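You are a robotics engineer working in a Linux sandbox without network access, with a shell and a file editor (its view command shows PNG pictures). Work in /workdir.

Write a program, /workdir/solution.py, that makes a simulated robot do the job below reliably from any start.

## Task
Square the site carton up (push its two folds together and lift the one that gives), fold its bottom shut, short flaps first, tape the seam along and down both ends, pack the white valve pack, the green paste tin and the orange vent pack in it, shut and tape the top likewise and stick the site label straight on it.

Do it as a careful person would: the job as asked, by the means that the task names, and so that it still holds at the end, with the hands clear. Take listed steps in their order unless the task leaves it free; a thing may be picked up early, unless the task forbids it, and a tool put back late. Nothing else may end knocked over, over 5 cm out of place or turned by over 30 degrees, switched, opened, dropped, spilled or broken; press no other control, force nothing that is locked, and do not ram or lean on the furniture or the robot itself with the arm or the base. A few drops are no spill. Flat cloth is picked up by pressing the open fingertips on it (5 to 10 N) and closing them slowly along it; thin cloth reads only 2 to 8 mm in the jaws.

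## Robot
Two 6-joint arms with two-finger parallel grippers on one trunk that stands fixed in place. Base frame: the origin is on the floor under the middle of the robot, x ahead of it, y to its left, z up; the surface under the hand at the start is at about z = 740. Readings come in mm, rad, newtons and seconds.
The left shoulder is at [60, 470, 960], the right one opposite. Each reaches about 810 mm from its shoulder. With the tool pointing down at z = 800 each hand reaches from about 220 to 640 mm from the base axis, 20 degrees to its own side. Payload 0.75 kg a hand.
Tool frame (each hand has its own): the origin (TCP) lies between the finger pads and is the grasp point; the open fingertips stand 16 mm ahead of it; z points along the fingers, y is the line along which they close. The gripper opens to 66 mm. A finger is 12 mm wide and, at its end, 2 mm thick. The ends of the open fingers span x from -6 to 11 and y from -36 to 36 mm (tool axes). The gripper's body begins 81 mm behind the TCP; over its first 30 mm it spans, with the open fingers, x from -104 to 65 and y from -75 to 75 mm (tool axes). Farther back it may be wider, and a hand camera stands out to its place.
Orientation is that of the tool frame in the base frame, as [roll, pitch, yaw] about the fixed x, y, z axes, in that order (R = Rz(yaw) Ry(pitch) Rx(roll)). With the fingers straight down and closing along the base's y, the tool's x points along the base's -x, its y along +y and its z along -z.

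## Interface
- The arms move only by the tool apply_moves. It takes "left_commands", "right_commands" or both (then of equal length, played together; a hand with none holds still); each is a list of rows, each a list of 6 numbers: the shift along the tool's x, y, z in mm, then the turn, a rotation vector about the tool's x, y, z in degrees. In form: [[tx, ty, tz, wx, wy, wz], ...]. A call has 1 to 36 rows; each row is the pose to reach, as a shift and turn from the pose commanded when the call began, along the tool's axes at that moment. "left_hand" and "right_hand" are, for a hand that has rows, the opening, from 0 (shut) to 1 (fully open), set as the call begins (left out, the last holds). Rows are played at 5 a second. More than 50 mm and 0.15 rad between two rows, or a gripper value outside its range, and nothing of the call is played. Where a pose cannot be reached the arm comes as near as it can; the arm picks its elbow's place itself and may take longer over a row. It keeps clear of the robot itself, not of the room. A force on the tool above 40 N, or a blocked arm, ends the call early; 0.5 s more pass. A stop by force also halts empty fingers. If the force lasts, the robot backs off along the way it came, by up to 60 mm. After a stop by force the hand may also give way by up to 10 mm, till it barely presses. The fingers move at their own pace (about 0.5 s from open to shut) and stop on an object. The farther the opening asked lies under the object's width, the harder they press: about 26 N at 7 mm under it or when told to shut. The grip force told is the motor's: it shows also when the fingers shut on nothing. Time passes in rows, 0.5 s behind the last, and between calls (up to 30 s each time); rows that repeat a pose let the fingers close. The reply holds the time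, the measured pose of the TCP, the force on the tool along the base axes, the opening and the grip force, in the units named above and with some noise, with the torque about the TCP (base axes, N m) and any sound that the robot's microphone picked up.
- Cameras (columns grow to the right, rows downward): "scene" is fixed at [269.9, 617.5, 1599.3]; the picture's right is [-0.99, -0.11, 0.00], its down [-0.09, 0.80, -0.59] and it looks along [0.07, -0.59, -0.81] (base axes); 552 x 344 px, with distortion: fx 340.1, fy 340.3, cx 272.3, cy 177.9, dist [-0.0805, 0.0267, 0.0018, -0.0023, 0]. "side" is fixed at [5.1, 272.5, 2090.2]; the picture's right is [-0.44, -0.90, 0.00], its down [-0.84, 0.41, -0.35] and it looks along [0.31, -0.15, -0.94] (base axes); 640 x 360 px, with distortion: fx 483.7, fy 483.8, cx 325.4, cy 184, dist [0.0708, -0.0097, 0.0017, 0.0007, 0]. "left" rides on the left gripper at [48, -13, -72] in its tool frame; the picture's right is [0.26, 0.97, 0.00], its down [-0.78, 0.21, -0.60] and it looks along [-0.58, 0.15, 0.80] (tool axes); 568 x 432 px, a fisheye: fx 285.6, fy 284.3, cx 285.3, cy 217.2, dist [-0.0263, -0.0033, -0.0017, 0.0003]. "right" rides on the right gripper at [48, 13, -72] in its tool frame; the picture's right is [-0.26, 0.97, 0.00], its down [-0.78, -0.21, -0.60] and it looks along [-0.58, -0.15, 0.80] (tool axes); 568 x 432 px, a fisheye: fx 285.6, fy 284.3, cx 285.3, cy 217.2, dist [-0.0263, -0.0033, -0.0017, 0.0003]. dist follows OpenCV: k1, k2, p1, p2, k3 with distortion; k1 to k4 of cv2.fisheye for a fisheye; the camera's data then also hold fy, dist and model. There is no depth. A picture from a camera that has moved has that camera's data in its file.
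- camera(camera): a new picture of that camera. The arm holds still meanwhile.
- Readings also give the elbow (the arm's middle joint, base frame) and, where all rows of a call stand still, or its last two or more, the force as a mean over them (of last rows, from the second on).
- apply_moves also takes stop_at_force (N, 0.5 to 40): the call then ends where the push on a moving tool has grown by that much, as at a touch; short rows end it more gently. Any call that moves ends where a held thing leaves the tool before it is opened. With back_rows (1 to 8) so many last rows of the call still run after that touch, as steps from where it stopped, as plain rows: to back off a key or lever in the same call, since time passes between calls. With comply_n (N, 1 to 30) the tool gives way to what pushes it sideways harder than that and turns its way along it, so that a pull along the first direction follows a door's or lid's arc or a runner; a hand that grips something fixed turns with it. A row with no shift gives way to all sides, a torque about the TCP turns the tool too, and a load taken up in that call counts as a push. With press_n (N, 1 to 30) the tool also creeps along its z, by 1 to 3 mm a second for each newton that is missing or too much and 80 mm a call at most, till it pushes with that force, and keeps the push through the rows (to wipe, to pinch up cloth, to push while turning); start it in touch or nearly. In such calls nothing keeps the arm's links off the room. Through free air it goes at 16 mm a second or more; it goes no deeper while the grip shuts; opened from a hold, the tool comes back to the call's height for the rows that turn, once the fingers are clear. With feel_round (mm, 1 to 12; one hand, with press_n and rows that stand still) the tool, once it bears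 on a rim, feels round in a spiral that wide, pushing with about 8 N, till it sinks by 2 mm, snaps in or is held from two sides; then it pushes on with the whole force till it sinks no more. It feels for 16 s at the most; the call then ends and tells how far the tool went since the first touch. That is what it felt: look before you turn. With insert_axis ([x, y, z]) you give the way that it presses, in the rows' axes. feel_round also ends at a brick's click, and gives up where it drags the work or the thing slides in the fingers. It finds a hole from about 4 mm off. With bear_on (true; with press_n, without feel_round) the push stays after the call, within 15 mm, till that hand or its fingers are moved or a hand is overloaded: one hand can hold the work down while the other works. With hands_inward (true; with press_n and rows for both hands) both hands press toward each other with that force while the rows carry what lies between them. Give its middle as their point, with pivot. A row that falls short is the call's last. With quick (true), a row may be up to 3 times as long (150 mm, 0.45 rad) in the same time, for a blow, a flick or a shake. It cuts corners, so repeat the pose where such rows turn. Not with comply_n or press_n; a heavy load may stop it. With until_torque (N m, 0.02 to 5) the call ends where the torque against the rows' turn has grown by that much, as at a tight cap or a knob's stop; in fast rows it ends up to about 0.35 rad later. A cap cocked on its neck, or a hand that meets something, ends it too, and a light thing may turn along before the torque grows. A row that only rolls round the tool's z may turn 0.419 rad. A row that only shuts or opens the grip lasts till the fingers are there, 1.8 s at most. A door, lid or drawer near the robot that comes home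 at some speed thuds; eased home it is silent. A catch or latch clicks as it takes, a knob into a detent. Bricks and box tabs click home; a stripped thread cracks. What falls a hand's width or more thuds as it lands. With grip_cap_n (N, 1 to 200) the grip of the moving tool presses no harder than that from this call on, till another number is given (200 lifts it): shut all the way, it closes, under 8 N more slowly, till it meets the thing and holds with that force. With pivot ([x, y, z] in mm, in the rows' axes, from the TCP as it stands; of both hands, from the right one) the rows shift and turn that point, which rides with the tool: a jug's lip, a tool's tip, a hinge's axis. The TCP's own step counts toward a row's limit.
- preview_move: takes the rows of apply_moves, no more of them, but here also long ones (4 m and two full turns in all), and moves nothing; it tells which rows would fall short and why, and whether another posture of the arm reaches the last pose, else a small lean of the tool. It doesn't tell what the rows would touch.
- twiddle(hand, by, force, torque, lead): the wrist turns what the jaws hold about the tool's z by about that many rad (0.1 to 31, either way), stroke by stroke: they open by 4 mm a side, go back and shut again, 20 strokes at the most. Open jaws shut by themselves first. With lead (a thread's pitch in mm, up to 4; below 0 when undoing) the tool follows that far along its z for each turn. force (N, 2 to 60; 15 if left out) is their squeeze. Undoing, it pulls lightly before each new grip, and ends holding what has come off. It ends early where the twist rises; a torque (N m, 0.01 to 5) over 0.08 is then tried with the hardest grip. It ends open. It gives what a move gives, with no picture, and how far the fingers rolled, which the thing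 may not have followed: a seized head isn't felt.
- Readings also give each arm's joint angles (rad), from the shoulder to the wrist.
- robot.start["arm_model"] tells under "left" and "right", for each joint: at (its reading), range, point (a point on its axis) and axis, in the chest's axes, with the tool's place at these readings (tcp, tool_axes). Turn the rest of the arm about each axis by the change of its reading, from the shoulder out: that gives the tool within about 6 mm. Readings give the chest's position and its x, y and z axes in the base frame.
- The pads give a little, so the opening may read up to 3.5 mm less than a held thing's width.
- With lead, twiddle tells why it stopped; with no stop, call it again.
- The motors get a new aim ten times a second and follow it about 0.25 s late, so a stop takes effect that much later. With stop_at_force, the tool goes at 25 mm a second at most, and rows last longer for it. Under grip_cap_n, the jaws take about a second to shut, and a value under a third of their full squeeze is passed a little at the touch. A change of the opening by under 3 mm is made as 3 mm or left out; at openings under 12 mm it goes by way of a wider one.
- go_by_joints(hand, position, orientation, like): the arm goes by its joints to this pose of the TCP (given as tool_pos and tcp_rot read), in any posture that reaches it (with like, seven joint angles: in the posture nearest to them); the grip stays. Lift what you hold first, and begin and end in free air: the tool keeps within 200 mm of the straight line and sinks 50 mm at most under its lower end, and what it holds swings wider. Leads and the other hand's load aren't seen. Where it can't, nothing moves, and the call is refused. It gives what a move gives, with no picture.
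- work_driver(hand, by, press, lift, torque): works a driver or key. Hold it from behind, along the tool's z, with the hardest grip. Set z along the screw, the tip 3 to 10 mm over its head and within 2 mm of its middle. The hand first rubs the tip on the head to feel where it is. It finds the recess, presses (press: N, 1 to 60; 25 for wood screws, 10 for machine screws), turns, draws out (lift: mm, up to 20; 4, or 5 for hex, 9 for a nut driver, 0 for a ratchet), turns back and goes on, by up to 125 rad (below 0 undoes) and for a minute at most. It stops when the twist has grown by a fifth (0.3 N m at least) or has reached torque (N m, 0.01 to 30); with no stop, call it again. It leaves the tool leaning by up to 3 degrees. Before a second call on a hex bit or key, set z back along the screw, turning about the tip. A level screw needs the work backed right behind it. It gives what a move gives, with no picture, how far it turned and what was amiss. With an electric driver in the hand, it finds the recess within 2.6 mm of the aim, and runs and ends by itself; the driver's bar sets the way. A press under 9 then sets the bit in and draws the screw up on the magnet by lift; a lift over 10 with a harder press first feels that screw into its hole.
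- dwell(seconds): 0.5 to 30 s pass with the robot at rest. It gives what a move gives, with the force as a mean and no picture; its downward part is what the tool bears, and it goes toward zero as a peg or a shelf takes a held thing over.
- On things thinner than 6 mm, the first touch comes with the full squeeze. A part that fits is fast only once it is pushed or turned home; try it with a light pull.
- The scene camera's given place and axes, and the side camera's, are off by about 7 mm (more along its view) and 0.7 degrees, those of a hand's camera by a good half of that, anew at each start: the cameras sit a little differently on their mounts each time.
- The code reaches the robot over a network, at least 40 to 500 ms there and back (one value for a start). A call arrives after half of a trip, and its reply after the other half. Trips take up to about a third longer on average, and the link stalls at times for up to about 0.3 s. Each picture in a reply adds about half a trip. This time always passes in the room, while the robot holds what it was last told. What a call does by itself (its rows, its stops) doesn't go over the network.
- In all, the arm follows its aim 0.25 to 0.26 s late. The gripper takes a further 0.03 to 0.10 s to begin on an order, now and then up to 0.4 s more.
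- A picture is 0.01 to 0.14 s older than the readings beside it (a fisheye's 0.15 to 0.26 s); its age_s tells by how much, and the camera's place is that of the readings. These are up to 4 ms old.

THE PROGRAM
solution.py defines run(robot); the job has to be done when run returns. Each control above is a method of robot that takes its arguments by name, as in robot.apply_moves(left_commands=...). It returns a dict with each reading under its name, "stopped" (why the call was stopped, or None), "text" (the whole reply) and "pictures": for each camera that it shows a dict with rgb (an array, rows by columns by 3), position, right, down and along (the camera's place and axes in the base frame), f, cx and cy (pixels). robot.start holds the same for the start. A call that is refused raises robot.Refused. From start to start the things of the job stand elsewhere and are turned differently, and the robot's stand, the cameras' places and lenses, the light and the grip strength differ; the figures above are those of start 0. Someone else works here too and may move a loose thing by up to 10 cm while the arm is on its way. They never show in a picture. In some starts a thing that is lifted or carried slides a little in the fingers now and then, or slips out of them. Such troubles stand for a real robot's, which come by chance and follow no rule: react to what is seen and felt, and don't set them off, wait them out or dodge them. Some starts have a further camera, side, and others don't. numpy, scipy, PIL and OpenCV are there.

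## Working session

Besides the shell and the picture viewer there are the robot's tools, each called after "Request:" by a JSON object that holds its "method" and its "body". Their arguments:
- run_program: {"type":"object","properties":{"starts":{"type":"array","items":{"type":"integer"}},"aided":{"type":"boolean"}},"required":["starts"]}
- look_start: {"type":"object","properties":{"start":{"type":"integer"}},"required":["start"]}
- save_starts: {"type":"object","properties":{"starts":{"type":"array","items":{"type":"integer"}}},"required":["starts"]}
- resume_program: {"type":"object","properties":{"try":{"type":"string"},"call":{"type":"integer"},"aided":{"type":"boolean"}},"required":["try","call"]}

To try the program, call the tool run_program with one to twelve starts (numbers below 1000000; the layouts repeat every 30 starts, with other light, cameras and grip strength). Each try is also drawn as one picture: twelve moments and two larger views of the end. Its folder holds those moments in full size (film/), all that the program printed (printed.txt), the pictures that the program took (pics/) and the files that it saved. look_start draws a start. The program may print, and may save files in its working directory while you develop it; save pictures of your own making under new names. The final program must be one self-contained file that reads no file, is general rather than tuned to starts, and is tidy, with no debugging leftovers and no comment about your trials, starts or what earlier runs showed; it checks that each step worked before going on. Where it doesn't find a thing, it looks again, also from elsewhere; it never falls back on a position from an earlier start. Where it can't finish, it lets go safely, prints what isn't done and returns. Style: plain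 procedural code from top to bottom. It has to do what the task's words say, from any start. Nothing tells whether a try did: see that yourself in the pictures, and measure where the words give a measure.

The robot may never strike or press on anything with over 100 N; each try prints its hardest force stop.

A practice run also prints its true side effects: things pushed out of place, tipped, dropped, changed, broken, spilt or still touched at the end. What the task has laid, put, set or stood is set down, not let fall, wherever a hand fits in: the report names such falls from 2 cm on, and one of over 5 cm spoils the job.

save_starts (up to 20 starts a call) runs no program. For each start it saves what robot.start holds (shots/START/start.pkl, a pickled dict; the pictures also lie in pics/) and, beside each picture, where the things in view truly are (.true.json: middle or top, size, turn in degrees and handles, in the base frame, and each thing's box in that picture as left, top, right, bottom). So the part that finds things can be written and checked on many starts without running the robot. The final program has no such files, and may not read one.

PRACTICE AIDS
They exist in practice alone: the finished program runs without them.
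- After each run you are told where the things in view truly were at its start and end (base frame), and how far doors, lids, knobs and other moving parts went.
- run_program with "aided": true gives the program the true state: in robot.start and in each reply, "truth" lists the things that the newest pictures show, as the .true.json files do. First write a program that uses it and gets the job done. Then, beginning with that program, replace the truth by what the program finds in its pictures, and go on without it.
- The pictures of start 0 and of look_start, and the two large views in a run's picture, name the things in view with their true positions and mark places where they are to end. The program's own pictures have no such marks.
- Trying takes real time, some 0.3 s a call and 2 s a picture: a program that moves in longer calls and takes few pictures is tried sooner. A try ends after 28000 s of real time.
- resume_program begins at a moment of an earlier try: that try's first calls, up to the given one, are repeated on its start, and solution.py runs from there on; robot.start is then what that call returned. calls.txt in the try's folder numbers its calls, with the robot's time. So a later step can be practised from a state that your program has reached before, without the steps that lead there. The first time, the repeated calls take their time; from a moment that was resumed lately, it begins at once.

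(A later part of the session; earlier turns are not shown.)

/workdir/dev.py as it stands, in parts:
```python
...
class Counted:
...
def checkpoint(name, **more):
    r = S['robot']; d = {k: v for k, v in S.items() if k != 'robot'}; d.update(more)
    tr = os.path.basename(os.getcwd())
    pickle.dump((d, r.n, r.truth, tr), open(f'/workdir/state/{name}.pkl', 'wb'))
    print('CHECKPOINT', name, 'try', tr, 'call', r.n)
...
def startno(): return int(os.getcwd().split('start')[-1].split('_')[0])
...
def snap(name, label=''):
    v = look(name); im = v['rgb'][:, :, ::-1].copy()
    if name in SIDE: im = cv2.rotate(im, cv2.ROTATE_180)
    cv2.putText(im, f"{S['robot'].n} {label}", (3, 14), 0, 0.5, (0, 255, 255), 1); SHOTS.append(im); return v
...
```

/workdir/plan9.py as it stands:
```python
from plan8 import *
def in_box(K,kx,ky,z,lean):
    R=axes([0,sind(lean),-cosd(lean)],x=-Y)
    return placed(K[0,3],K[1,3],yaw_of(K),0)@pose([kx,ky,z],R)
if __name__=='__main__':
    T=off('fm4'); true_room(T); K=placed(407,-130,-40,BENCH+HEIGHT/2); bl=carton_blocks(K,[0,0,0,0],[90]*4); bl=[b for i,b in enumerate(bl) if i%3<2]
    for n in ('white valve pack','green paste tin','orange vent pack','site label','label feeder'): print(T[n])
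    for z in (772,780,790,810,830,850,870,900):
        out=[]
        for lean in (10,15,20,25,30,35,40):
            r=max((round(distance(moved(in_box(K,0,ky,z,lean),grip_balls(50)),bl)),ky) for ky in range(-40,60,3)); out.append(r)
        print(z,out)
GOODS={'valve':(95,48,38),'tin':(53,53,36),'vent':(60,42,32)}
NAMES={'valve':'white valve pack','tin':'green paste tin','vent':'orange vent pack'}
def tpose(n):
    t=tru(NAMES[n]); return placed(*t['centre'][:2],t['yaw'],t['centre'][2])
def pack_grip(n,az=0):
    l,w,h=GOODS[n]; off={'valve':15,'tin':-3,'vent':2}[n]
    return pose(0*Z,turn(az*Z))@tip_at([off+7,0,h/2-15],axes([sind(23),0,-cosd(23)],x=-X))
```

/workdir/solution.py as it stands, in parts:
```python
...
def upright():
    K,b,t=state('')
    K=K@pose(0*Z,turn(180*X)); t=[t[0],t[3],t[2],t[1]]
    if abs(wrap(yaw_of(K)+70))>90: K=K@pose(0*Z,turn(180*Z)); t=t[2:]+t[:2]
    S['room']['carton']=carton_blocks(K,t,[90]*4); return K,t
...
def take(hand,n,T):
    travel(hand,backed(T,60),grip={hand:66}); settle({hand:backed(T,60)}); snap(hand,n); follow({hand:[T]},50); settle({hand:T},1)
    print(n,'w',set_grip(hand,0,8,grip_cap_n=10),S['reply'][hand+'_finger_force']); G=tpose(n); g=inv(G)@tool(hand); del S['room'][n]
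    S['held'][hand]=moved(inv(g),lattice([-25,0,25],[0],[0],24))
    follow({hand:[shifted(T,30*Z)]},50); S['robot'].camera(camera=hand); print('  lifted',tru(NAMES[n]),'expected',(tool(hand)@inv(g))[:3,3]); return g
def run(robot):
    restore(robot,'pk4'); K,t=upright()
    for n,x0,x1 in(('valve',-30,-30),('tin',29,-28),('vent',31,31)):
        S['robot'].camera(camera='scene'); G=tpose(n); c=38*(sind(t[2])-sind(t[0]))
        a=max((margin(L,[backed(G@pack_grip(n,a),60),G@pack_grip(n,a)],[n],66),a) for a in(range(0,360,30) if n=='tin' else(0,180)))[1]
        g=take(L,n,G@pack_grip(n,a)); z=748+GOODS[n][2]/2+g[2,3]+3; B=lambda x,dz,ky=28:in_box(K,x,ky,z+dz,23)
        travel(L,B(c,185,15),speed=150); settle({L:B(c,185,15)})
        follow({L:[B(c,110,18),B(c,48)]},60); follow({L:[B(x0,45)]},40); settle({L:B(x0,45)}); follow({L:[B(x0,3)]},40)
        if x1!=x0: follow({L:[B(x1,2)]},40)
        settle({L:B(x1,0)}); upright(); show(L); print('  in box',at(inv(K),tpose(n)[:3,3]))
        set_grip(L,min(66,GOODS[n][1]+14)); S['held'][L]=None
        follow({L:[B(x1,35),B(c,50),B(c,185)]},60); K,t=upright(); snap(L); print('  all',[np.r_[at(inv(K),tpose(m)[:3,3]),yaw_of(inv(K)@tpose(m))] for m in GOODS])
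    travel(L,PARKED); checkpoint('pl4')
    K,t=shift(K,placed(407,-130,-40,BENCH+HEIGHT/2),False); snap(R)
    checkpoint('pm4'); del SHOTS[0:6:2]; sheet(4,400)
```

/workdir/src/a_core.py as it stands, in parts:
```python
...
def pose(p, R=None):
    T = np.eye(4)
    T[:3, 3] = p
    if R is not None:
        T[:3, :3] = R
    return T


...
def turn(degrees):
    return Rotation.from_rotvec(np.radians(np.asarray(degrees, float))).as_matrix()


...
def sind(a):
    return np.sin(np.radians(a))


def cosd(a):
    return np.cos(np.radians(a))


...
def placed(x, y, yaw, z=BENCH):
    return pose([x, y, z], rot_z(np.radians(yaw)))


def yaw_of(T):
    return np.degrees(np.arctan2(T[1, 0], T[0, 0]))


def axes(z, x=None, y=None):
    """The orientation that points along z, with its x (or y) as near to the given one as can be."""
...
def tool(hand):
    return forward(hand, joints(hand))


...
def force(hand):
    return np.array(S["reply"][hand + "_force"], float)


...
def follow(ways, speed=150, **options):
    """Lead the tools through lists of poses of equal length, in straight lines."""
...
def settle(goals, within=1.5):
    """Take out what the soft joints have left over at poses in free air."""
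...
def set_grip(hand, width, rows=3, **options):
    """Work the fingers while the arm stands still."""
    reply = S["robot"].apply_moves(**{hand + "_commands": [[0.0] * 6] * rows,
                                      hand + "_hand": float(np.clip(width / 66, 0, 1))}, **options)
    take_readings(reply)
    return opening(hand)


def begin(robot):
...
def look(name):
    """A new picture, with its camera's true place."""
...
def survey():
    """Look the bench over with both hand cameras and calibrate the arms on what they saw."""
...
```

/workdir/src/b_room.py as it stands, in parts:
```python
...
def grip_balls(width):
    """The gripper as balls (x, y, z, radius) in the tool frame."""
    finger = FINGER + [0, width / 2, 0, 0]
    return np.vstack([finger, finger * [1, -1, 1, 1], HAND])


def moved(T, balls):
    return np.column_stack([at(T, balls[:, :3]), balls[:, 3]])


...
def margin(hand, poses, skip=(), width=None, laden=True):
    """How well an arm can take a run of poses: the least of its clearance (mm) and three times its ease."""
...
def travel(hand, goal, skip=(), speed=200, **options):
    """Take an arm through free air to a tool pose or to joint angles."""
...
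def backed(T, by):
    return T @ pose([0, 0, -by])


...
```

```bash
cd /workdir && cat > /tmp/t.py <<'EOF'
import sys; sys.path.insert(0,'/workdir')
from plan9 import *
off('fm4')
def need(T,w=50):
    b=moved(T,grip_balls(w)); top=916
    out=[]
    for ax,lim in((1,75),(0,110)):
        for s in(1,-1):
            pen=s*b[:,ax]-lim; above=b[:,2]-top
            # clearance to half-plane region beyond wall and below top
            d=np.where(above<0,-pen,np.where(pen>0,above,np.hypot(pen,above)))
            d=np.where((above<0)&(pen>0),np.maximum(-pen,above),d)-b[:,3]
            out.append(d.min())
    return np.array(out)
for tilt in(0,12,18,25):
  for dz in (0,8):
    best=[]
    for lean in range(10,42,3):
      for yaw in (-20,-10,0,10,20):
        for ky in range(0,50,3):
            R=turn(-tilt*Y)@turn(yaw*Z)@axes([0,sind(lean),-cosd(lean)],x=-Y)
            zc=748+dz+24*sind(tilt)+19*cosd(tilt)
            T=pose([20+80*sind(tilt),ky,zc+19*cosd(tilt)],R); n=need(T); best.append((round(n.min()),lean,yaw,ky,n.round()))
    print(tilt,dz,sorted(best,key=lambda r:-r[0])[:2],max((b for b in best if b[2]==0),key=lambda r:r[0]))
EOF
python /tmp/t.py
```

```text
0 0 [(2, 28, -20, 36, array([ 2.,  3., 29., 42.])), (2, 28, 0, 39, array([ 2.,  2., 15., 55.]))] (2, 28, 0, 39, array([ 2.,  2., 15., 55.]))
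0 8 [(7, 25, 0, 30, array([ 7.,  7., 15., 55.])), (6, 28, -20, 36, array([ 6.,  7., 29., 42.]))] (7, 25, 0, 30, array([ 7.,  7., 15., 55.]))
12 0 [(2, 25, -20, 27, array([ 2.,  2., 30., 46.])), (2, 25, -20, 30, array([ 2.,  4., 30., 46.]))] (1, 28, 0, 39, array([ 1.,  2., 14., 56.]))
12 8 [(6, 25, -20, 30, array([ 6.,  7., 30., 46.])), (6, 25, -10, 30, array([ 6.,  7., 22., 51.]))] (6, 25, 0, 30, array([ 6.,  7., 15., 56.]))
18 0 [(0, 25, -20, 27, array([ 0., -0., 31., 43.])), (0, 25, -20, 30, array([ 0.,  3., 31., 43.]))] (-1, 31, 0, 48, array([-1.,  0., 14., 58.]))
18 8 [(5, 25, -20, 30, array([ 5.,  6., 31., 47.])), (5, 31, 10, 45, array([ 5.,  5.,  6., 65.]))] (3, 25, 0, 27, array([ 3.,  3., 16., 57.]))
25 0 [(-2, 34, 20, 45, array([-1., -2.,  0., 72.])), (-3, 28, -20, 39, array([-3., -3., 25., 25.]))] (-6, 22, 0, 15, array([-6., -6., 19., 59.]))
25 8 [(2, 25, -20, 30, array([ 2.,  2., 25., 33.])), (2, 31, 20, 36, array([ 2.,  2.,  3., 71.]))] (-1, 31, 0, 45, array([ 0., -1., 16., 61.]))
```

```bash
cd /workdir
python - <<'EOF'
s=open('/workdir/plan9.py').read()
s=s.replace("axes([sind(23),0,-cosd(23)],x=-X))","axes([sind(25),0,-cosd(25)],x=-X))").replace("{'valve':15,'tin':-3,'vent':2}","{'valve':17,'tin':-3,'vent':3}")
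s+='''
def stowed(K,n,x,y,dz,tilt=0):
    l,w,h=GOODS[n]; F=placed(K[0,3],K[1,3],yaw_of(K),0)
    return F@pose([x+99*sind(tilt),y,748+dz+w/2*abs(sind(tilt))+h/2*cosd(tilt)],turn(-tilt*Y)@turn(90*Z))
'''
open('/workdir/plan9.py','w').write(s)
s=open('/workdir/solution.py').read()
i=s.index("    for n,x0,x1 in((")
j=s.index("    travel(L,PARKED); checkpoint('pl4')")
s=s[:i]+'''    for n,e in(('valve',-1),('tin',1),('vent',0)):
        S['robot'].camera(camera='scene'); G=tpose(n); c=38*(sind(t[2])-sind(t[0]))
        a=max((margin(L,[backed(G@pack_grip(n,a),60),G@pack_grip(n,a)],[n],66),a) for a in(range(0,360,30) if n=='tin' else(0,180)))[1]
        g=take(L,n,G@pack_grip(n,a)); A=pose(0*Z,turn(a*Z)); g1=inv(A)@g; print('  g',g1[:3,3],pack_grip(n)[:3,3])
        B=lambda x,dz,ky=30,tilt=0:stowed(K,n,x,ky-g1[0,3],dz,tilt)@g1
        def rep(l):
            K2,_=upright(); print('  ',l,'tool',at(inv(K2),tool(L)[:3,3]),'item',at(inv(K2),tpose(n)[:3,3]),'err',at(inv(K2),tpose(n)[:3,3])-at(inv(K2)@tool(L),inv(g)[:3,3]),tru(NAMES[n])['tilt'],force(L))
        travel(L,B(c,185,18),speed=150); settle({L:B(c,185,18)}); rep('above')
        follow({L:[B(c,110,20),B(c,48)]},60); settle({L:B(c,48)}); rep('in')
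        follow({L:[B(16*e,30,30,22*e),B(16*e,5,30,22*e)]},40); rep('down')
        set_grip(L,66); S['held'][L]=None
        follow({L:[B(16*e,35,30,22*e),B(c,60),B(c,185)]},60); K,t=upright(); snap(L); print('  all',[np.r_[at(inv(K),tpose(m)[:3,3]),yaw_of(inv(K)@tpose(m))] for m in GOODS])
'''+s[j:]
open('/workdir/solution.py','w').write(s)
EOF
```

```text
(no output)
```

Request:
{"method": "resume_program", "body": {"try": "045_start4", "call": 444, "aided": true}}

```text
start 4: the program ran to its end; ended at 951 s after 109 calls; force stops 0; side effects: none; picture: runs/048_start4/film.png
truly, at the start (base frame, mm): site carton middle [415.0, -75.0, 742.0], turned -90.0 degrees; white valve pack middle [558.0, 272.0, 759.0], turned -89.0 degrees; site carton inside top [370.0, -75.0, 818.0], turned -90.0 degrees; green paste tin middle [315.0, 92.0, 758.0], turned 2.0 degrees; orange vent pack middle [402.0, 265.0, 756.0], turned -163.0 degrees; site label middle [530.0, 150.0, 815.0], turned -90.0 degrees; label feeder middle [556.0, 150.0, 777.0], turned -90.0 degrees; site carton left bottom flap middle [330.0, -40.0, 748.0], turned to 0.0 degrees (shut 90.0, open 0.0); site carton front bottom flap middle [326.0, -75.0, 742.0], turned to 0.0 degrees (shut 90.0, open 0.0); site carton back bottom flap middle [326.0, -225.0, 751.0], turned to 0.0 degrees (shut 90.0, open 0.0); site carton left wall middle [415.0, -40.0, 748.0], turned to 2.0 degrees (shut 90.0, open 0.0); site carton right bottom flap middle [330.0, -260.0, 744.0], turned to -0.0 degrees (shut 90.0, open 0.0); site carton back wall middle [415.0, -225.0, 751.0], turned to 178.0 degrees (shut 90.0, open 0.0); site carton right wall middle [415.0, -260.0, 744.0], turned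 to 2.0 degrees (shut 90.0, open 0.0); site carton left top flap middle [500.0, -40.0, 748.0], turned to 0.0 degrees (shut 90.0, open 0.0); site carton front top flap middle [504.0, -75.0, 742.0], turned to 0.0 degrees (shut 90.0, open 0.0)
truly, at the end (base frame, mm): site carton middle [470.0, -73.0, 792.0], turned -42.0 degrees; white valve pack middle [383.0, -67.0, 766.0], turned 49.0 degrees; site carton inside top [419.0, -130.0, 748.0], turned -42.0 degrees; green paste tin middle [497.0, -141.0, 765.0], turned -134.0 degrees; orange vent pack middle [437.0, -105.0, 760.0], turned -132.0 degrees; site label middle [530.0, 151.0, 815.0], turned -91.0 degrees; site carton back top flap middle [367.0, -188.0, 881.0], turned to -1.8 degrees (shut 90.0, open 0.0); site carton right top flap middle [502.0, -204.0, 877.0], turned to 0.3 degrees (shut 90.0, open 0.0); site carton back wall middle [367.0, -187.0, 792.0], turned to 89.9 degrees (shut 90.0, open 0.0); site carton front top flap middle [470.0, -73.0, 881.0], turned to 0.3 degrees (shut 90.0, open 0.0); site carton left top flap middle [341.0, -60.0, 877.0], turned to 11.3 degrees (shut 90.0, open 0.0); site carton right wall middle [502.0, -204.0, 792.0], turned to 90.1 degrees (shut 90.0, open 0.0); site carton back bottom flap middle [393.0, -158.0, 742.0], turned to 90.1 degrees (shut 90.0, open 0.0); site carton right bottom flap middle [474.0, -179.0, 745.0], turned to 89.7 degrees (shut 90.0, open 0.0); site carton left wall middle [335.0, -55.0, 792.0], turned to 90.1 degrees (shut 90.0, open 0.0); site carton front bottom flap middle [445.0, -101.0, 742.0], turned to 90.1 degrees (shut 90.0, open 0.0)
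truly, parts that move: site carton left bottom flap turns from 90 (shut) to 0 (open) degrees: 0 at the start, 0 to 89.8 on the way, 89.7 at the end; site carton front bottom flap turns from 90 (shut) to 0 (open) degrees: 0 at the start, 0 to 90.1 on the way, 90.1 at the end; site carton back bottom flap turns from 90 (shut) to 0 (open) degrees: 0 at the start, 0 to 90.1 on the way, 90.1 at the end; site carton left wall turns from 90 (shut) to 0 (open) degrees: 2 at the start, 2 to 90.1 on the way, 90.1 at the end; site carton right bottom flap turns from 90 (shut) to 0 (open) degrees: -0 at the start, -0 to 89.8 on the way, 89.7 at the end; site carton back wall turns from 90 (shut) to 0 (open) degrees: 178 at the start, 89.9 to 178 on the way, 89.9 at the end; site carton right wall turns from 90 (shut) to 0 (open) degrees: 2 at the start, 2 to 90.1 on the way, 90.1 at the end; site carton left top flap turns from 90 (shut) to 0 (open) degrees: 0 at the start, 0 to 12 on the way, 11.3 at the end
y([-252.4,  -99.3,  -36.8,  -48.8])]
tin w 51.4 8.7
  lifted {'name': 'green paste tin', 'centre': [462.0, 372.0, 785.0], 'size': [53.0, 53.0, 36.0], 'yaw': 53.0, 'tilt': 0, 'foot_top_z': [767.0, 803.0], 'call': 489} expected [461.8 371.7 784.4]
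  g [-2.1  2.8 16.4] [-2.8  0.  17.5]
 K [389.3  -6.  792.6] yaw -114.2 tilt 179.9 bot [89.8 90.1 89.8 90.1] top [ 0.3 -2.  11.3  1.5] wall 90.1 err 1 
   above tool [  3.7  18.6 173.5] item [  0.7  25.1 155.5] err [-5.8  4.4 -1.7] 0 [  5.3 -10.2   1.1]
 K [389.2  -6.  792.6] yaw -114.2 tilt 180.0 bot [89.8 90.1 89.8 90.1] top [ 0.3 -2.  11.3  1.5] wall 90.1 err 1 
   in tool [ 3.3 28.9 34.1] item [-1.1 36.5 16.4] err [-7.2  5.6 -1.3] 0 [ 1.6 -1.9 -5.8]
 K [389.3  -6.1 792.6] yaw -114.2 tilt 179.9 bot [89.8 90.1 89.8 90.1] top [ 0.3 -2.  11.3  0.3] wall 90.1 err 1 
   down tool [45.5 34.6 15.5] item [47.5 43.  -1.5] err [-6.8  5.9 -3. ] 22 [-0.5 -0.3  6.1]
 K [389.3  -6.  792.6] yaw -114.2 tilt 180.0 bot [89.8 90.1 89.8 90.1] top [ 0.3 -2.  11.3  0.5] wall 90.1 err 1 
  all [array([-62.9,  23. , -26.6,  92.2]), array([ 48.5,  43.4, -27.5, -91.8]), array([-252.4,  -99.3,  -36.7,  -48.8])]
vent w 41.4 9.0
  lifted {'name': 'orange vent pack', 'centre': [401.0, 267.0, 784.0], 'size': [60.0, 42.0, 32.0], 'yaw': -162.0, 'tilt': 0, 'foot_top_z': [768.0, 800.0], 'call': 524} expected [401.2 266.5 783.7]
  g [ 2.9 -2.4 17.2] [ 3.2  0.  15.5]
 K [389.3  -6.  792.5] yaw -114.2 tilt 180.0 bot [89.8 90.1 89.8 90.1] top [ 0.3 -2.  11.3  0.5] wall 90.1 err 1 
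   above tool [  8.9  17.9 175. ] item [  6.2  15.6 156.5] err [-0.4  0.6 -1.2] 0 [-6.1  8.7 -1.6]
 K [389.3  -6.  792.6] yaw -114.2 tilt 180.0 bot [89.8 90.1 89.8 90.1] top [ 0.3 -2.  11.3  0.5] wall 90.1 err 1 
   in tool [10.5 29.9 36.6] item [ 6.2 27.7 18.5] err [-2.   0.7 -0.9] 0 [-6.6 10.6  0.7]
 K [389.3  -6.1 792.4] yaw -114.2 tilt 179.9 bot [89.8 90.1 89.8 90.1] top [ 0.3 -2.  11.3  0.2] wall 90.1 err 1 
   down tool [ 1.4 32.6 -0.8] item [ -3.6  29.9 -19.4] err [-2.6  0.1 -1.4] 1 [-2.1  3.7  6.1]
 K [389.5  -5.7 792.4] yaw -114.0 tilt 180.0 bot [89.8 90.1 89.8 90.1] top [ 0.3 -2.  11.3  0.3] wall 90.1 err 1 
  all [array([-68.8,  22.5, -26.5,  91. ]), array([ 65.1,  43.8, -27.4, -92. ]), array([ -3.1,  29.8, -32.4, -90. ])]
CHECKPOINT pl4 try 048_start4 call 543
(np.float64(63.88868858097567), 3, -15, -1)
w 3.0
 K [ 418.7 -129.8  792.4] yaw -41.8 tilt 180.0 bot [89.7 90.1 89.7 90.1] top [ 0.3 -1.8 11.3  0.3] wall 90.1 err 1 
CHECKPOINT pm4 try 048_start4 call 553
```

```bash
cd /workdir && grep -v "lifted" runs/048_start4/printed.txt | sed 's/bot \[[^]]*\]//; s/wall.*//' | head -22 | cut -c1-200
```

```text
 K [390.2  -3.9 792.6] yaw -114.1 tilt 179.9  top [ 0.3 -2.  12.  -0. ] 
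valve w 47.4 8.9
  g [17.  -1.  16.6] [17.2  0.  18.5]
 K [390.2  -3.9 792.5] yaw -114.1 tilt 179.9  top [ 0.3 -2.  12.  -0. ] 
   above tool [  7.8  17.7 174.8] item [  4.6   9.3 156.5] err [-2.2  8.7 -1.7] 1 [ 4.6 -5.2 -3.3]
 K [390.2  -3.9 792.6] yaw -114.1 tilt 179.9  top [ 0.3 -2.  12.  -0. ] 
   in tool [ 9.8 30.2 39.7] item [ 5.1 20.7 21.5] err [-3.7  7.4 -1.6] 0 [-2.3  3.7 -0.5]
 K [390.3  -4.  792.6] yaw -114.2 tilt 179.8  top [ 0.3 -2.  11.9  0.1] 
   down tool [-43.5  33.3  13.8] item [-54.4  23.6  -3.6] err [-4.4  6.9 -1.7] 21 [-4.1  6.9  8.5]
  [call 473 ["left hand out of reach, approached as far as the arm can: row 1 (row 1: the arm can't take that pose from this posture; short by 0.0 mm and 0.052 rad)"] ]
 K [389.3  -6.  792.6] yaw -114.2 tilt 179.9  top [ 0.3 -2.  11.3  1.5] 
  all [array([-62.9,  23. , -26.6,  92.2]), array([-373.9,  -82.6,  -34.8,  169.2]), array([-252.4,  -99.3,  -36.8,  -48.8])]
tin w 51.4 8.7
  g [-2.1  2.8 16.4] [-2.8  0.  17.5]
 K [389.3  -6.  792.6] yaw -114.2 tilt 179.9  top [ 0.3 -2.  11.3  1.5] 
   above tool [  3.7  18.6 173.5] item [  0.7  25.1 155.5] err [-5.8  4.4 -1.7] 0 [  5.3 -10.2   1.1]
 K [389.2  -6.  792.6] yaw -114.2 tilt 180.0  top [ 0.3 -2.  11.3  1.5] 
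   in tool [ 3.3 28.9 34.1] item [-1.1 36.5 16.4] err [-7.2  5.6 -1.3] 0 [ 1.6 -1.9 -5.8]
 K [389.3  -6.1 792.6] yaw -114.2 tilt 179.9  top [ 0.3 -2.  11.3  0.3] 
   down tool [45.5 34.6 15.5] item [47.5 43.  -1.5] err [-6.8  5.9 -3. ] 22 [-0.5 -0.3  6.1]
 K [389.3  -6.  792.6] yaw -114.2 tilt 180.0  top [ 0.3 -2.  11.3  0.5] 
  all [array([-62.9,  23. , -26.6,  92.2]), array([ 48.5,  43.4, -27.5, -91.8]), array([-252.4,  -99.3,  -36.7,  -48.8])]
```

```bash
cd /workdir && cp solution.py runs/pack048.py
sed 's/top \[[^]]*\]//; s/err.*//' runs/034_start4/printed.txt | cut -c1-150; sed 's/top \[[^]]*\]//; s/err.*//' runs/028_start4/printed.txt | cut -c1-150 | head -12
```

```text
start K [ 396.1 -156.3  866.4] yaw -29.4 tilt 0.1 bot [74.1  0.6 73.1  0.6]  wall 87.5 
2.6
pinched K [ 396.5 -153.   866.6] yaw -30.3 tilt 0.2 bot [74.   0.3 73.1  0.6]  wall 87.5 
wedge 10 K [ 396.6 -153.   866.3] yaw -30.2 tilt 0.1 bot [77.6  0.4 73.1  0.6]  wall 87.6 
 R [ 398. -149.  942.] F [1.1 1.  3. ] w 65.1 lag [0. 0. 0.]
wedge -5 K [ 397.4 -153.   866.4] yaw -29.9 tilt 0.2 bot [90.3  0.6 83.6  0.6]  wall 87.9 
 R [ 399.1 -149.2  925.4] F [0.5 3.  6.2] w 61.0 lag [0. 0. 0.]
wedge -15 K [ 396.7 -153.7  866.4] yaw -29.8 tilt 0.2 bot [100.5   0.5  93.6   0.6]  wall 88.0 
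 R [ 398.8 -150.1  913.1] F [0.3 2.3 2.6] w 61.0 lag [0. 0. 0.]
rolled 38 K [ 400.7 -156.   870. ] yaw -28.8 tilt 2.6 bot [103.9  30.4  97.7   0.6]  wall 88.5 
R closed K [ 400.5 -156.1  869.7] yaw -28.7 tilt 2.5 bot [90.7 30.9 82.6  0.6]  wall 88.7 
rolled 62 K [ 402.8 -154.4  866.7] yaw -28.6 tilt 0.1 bot [88.8 60.8 86.8  0.6]  wall 88.1 
R 30 K [ 410.8 -147.   866.4] yaw -26.0 tilt 0.1 bot [88.9 62.5 87.  18.7]  wall 88.0 
R 66 K [ 410.9 -146.8  866.4] yaw -26.0 tilt 0.1 bot [88.8 63.6 88.6 56.6]  wall 88.2 
L out K [ 402.5 -135.4  866.4] yaw -19.5 tilt 1.5 bot [88.  53.5 87.7 59.1]  wall 90.5 
R 90 K [ 403.2 -123.3  866.3] yaw -17.4 tilt 0.1 bot [88.9 66.7 88.6 75.2]  wall 90.5 
 R [ 408.4 -151.1  945.1] F [-2.5 -4.9 27.8] w 36.3 lag [ 0.1  0.1 -0.2]
L across K [ 403.2 -123.5  866.3] yaw -17.3 tilt 0.1 bot [88.9 67.  88.6 75.4]  wall 90.5 
 L [333.9 -97.2 955.2] F [-3.5  8.9 20.1] w 37.0 lag [-0.1 -0.1 -0.1]
R off K [ 401.7 -128.4  866.4] yaw -16.6 tilt 0.4 bot [89.7 89.3 89.7 89.8]  wall 90.4 
 L [330.8 -96.3 934.9] F [-0.6  2.8 10.3] w 35.5 lag [ -3.2   0.8 -20.4]
CHECKPOINT lg4 try 034_start4 call 281
start K [ 400.  -168.   866.2] yaw -34.8 tilt 0.1 bot [0.2 1.2 1.3 1.1]  wall 88.7 
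w 2.6
pinched K [ 400.2 -168.1  866.3] yaw -34.7 tilt 0.2 bot [0.2 1.2 0.7 1.1]  wall 88.8 
at 53 K [ 405.9 -171.4  866.5] yaw -34.1 tilt 0.2 bot [ 0.2  1.2 49.3  1.1]  wall 89.4 
 R [ 367.5 -114.8  955.3] F [-8.8 -4.3 -0.6] w 2.6 lag [0. 0. 0.]
at 57 K [ 410.4 -173.3  866.4] yaw -34.5 tilt 0.1 bot [ 0.2  1.2 43.5  1.1]  wall 89.3 
at 62 K [ 411.7 -173.2  866.4] yaw -34.5 tilt 0.0 bot [ 0.2  1.2 51.9  1.1]  wall 89.4 
at 72 K [ 411.8 -173.2  866.4] yaw -34.5 tilt 0.1 bot [ 0.2  1.2 68.5  1.1]  wall 89.4 
at 90 K [ 413.7 -170.9  866.4] yaw -34.5 tilt 0.0 bot [ 0.2  1.2 65.9  1.1]  wall 89.2 
 R [ 377.3 -116.3  947.3] F [-1.2  1.9 18.9] w 34.0 lag [0. 0. 0.]
at 90 K [ 414.1 -178.3  866.3] yaw -35.3 tilt 0.3 bot [  0.2   1.2 117.7   1.1]  wall 87.1 
 R [ 383.8 -132.7  909.8] F [0.3 0.8 5.1] w 33.7 lag [0. 0. 0.]
```

```bash
cd /workdir && cat tools/layouts.py; ls shots/0 shots/0/pics; python - <<'EOF'
import json,glob
for s in range(30):
    T={}
    for f in glob.glob(f'/workdir/shots/{s}/pics/*.true.json'):
        d=json.load(open(f)); d=d if isinstance(d,list) else d.get('things',d)
        for t in d: T[t['name']]=t
    if s==0: print([n for n in T if 'flap' not in n])
    g=lambda n:(lambda t:'%4d,%4d,%4d'%(t['centre'][0],t['centre'][1],t['yaw']) if t else '      -       ')(next((T[k] for k in T if k==n or (n=='leaf' and ('leaf' in k or 'card' in k or 'sheet' in k))),None))
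    print('%2d'%s,' | '.join(g(n) for n in('site carton','label feeder','leaf','blue tape gun','white valve pack','green paste tin','orange vent pack')))
EOF
```

```text
import json,glob,numpy as np
for s in range(30):
    T={}
    for f in glob.glob(f'/workdir/shots/{s}/pics/*.true.json'):
        for t in json.load(open(f))['things']: T[t['name']]=t
    def c(n): 
        t=T.get(n); return '%4d %4d %4d'%(*t['centre'][:2],t['yaw']) if t else '   -    -    -'
    print('%2d'%s,'C',c('site carton'),'|F',c('label feeder'),'|G',c('blue tape gun'),'|v',c('white valve pack'),'|t',c('green paste tin')[:9],'|o',c('orange vent pack'),'|',[ (n,t['centre']) for n,t in T.items() if not any(k in n for k in('site carton','site label','feeder','gun','valve','tin','vent'))])
shots/0:
pics
start.pkl

shots/0/pics:
000_left.json
000_left.png
000_left.true.json
000_right.json
000_right.png
000_right.true.json
000_scene.json
000_scene.png
000_scene.true.json
000_side.json
000_side.png
000_side.true.json
['site carton', 'white valve pack', 'site carton inside', 'green paste tin', 'orange vent pack', 'site label', 'site carton back wall', 'site carton left wall', 'label feeder', 'blue tape gun']
 0  462, -67,-129 |  503, 196,-122 |       -        |  409,-432,  14 |  324, 153, -93 |  417, 369, 136 |  303, 369,   7
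 1  291,-157, -75 |  524, 123, -79 |       -        |       -        |  283, 149, -95 |  378, 182,  69 |  307,  47, -37
 2  440,-182, -64 |  578, 113, -59 |       -        |  469,-557,  29 |  422,  49,-157 |  297,  72,  47 |  311, 218,  43
 3  415,  25, -90 |       -        |       -        |       -        |  358, 182, 168 |  583, 135, -13 |  320, 335, 155
 4  415, -75, -90 |  556, 150, -90 |       -        |       -        |  558, 272, -89 |  315,  92,   2 |  402, 265,-163
 5  423,-116, -94 |  588, 139, -76 |  677,-189,-102 |       -        |  445, 146,  69 |  532, 293,  38 |  309, 281,-130
 6       -        |  606,   0, -90 |       -        |       -        |  357,  89,  55 |  457, 204, -17 |  562, 146, -82
 7  436,-106, -86 |       -        |       -        |       -        |  322, 173, 131 |  375, 342,  79 |  455, 257, -59
 8       -        |  656, 100, -90 |       -        |  519,-531,  10 |  437, 188,  77 |  501,  67, -51 |  617, 264,-139
 9       -        |  606,   0, -90 |       -        |  500,-558,  17 |  384,  36, -36 |  350, 196, 153 |  520, 145,-163
10  465, -25, -90 |  606, 200, -90 |       -        |       -        |  434, 189, 125 |  552, 355, 177 |  342, 299,  30
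11  305,-123, -92 |  519, 140, -72 |       -        |  392,-494,  24 |  342, 182,-178 |  393, 345,-134 |  323, 102,  90
12  474,-156, -65 |       -        |       -        |       -        |  567, 278, -44 |  476,  77,-139 |  399, 293, -46
13  500,-203, -62 |  530,  34,-104 |       -        |  573,-595,  33 |  391, -10,-180 |  395, 219,  18 |  404, 119,-120
14  454, -65, -72 |  541, 144, -89 |       -        |       -        |  351, 137,-166 |  653, 141,-158 |  382, 225,-168
15  480, -35, -77 |  592, 227,-106 |       -        |       -        |  320, 238, -82 |  463, 207, -78 |  469, 373,-125
16       -        |  506, 114,-105 |       -        |       -        |  326,  12,  38 |  440, 244, -98 |  324, 177, -76
17       -        |       -        |       -        |       -        |  378,  62, 140 |  420, 254,-157 |  485,  51,  91
18       -        |  510, 139, -95 |       -        |       -        |  387, 284,  30 |  644, 158,  81 |  287,  13,  73
19  407,-155, -68 |  553, 101,-107 |       -        |       -        |  381,  52, 103 |  402, 211, 176 |  307, 237,  20
20  484,-257, -97 |       -        |  762,-281, -95 |  490,-645,   1 |  382, -42,  40 |  369,  67,-107 |  554, 189, 105
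21       -        |  508,  16, -89 |       -        |       -        |  362,  57,-162 |  528, 188, 128 |  380, -46, -35
22  465, -11, -86 |  637, 244, -64 |       -        |       -        |  388, 268,  -6 |  329, 186, 117 |  463, 163,  26
23       -        |       -        |       -        |       -        |  561, 268,  19 |  420, 130, -18 |  533, 134,  98
24  411, -74, -96 |  644, 110, -71 |       -        |  533,-461,  20 |  345, 132, 132 |  542, 369,  95 |  465, 160,-108
25  465,-125, -90 |  606, 100, -90 |       -        |       -        |  349, 205,-178 |  459, 198,-135 |  460,  80, -95
26  370,-166, -89 |       -        |       -        |       -        |  347, 199, 116 |  478, 164, 113 |  313,  22, -16
27  462,-136, -61 |  621,  95, -97 |       -        |       -        |  450, 245, 143 |  616, 226, -71 |  448,  97,-103
28  478,-103, -79 |  576, 162, -90 |       -        |       -        |  352, 208, 106 |  370, 311, 174 |  330,  81, -89
29  327,-116, -74 |  508, 145, -84 |       -        |  431,-430,  11 |  396, 170, -94 |  536, 275, 162 |  300, 186,  26
```

```bash
cd /workdir && mkdir -p data && cat > solution.py <<'EOF'
import sys; sys.path.insert(0,'/workdir')
from dev import *
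def run(robot):
    robot=Counted(robot); begin(robot); n=startno()
    views=survey(); views.append(look('scene'))
    checkpoint(f'cal{n}'); pickle.dump(views,open(f'/workdir/data/views{n}.pkl','wb')); print(S['fit'][:3])
EOF
```

```text
(no output)
```

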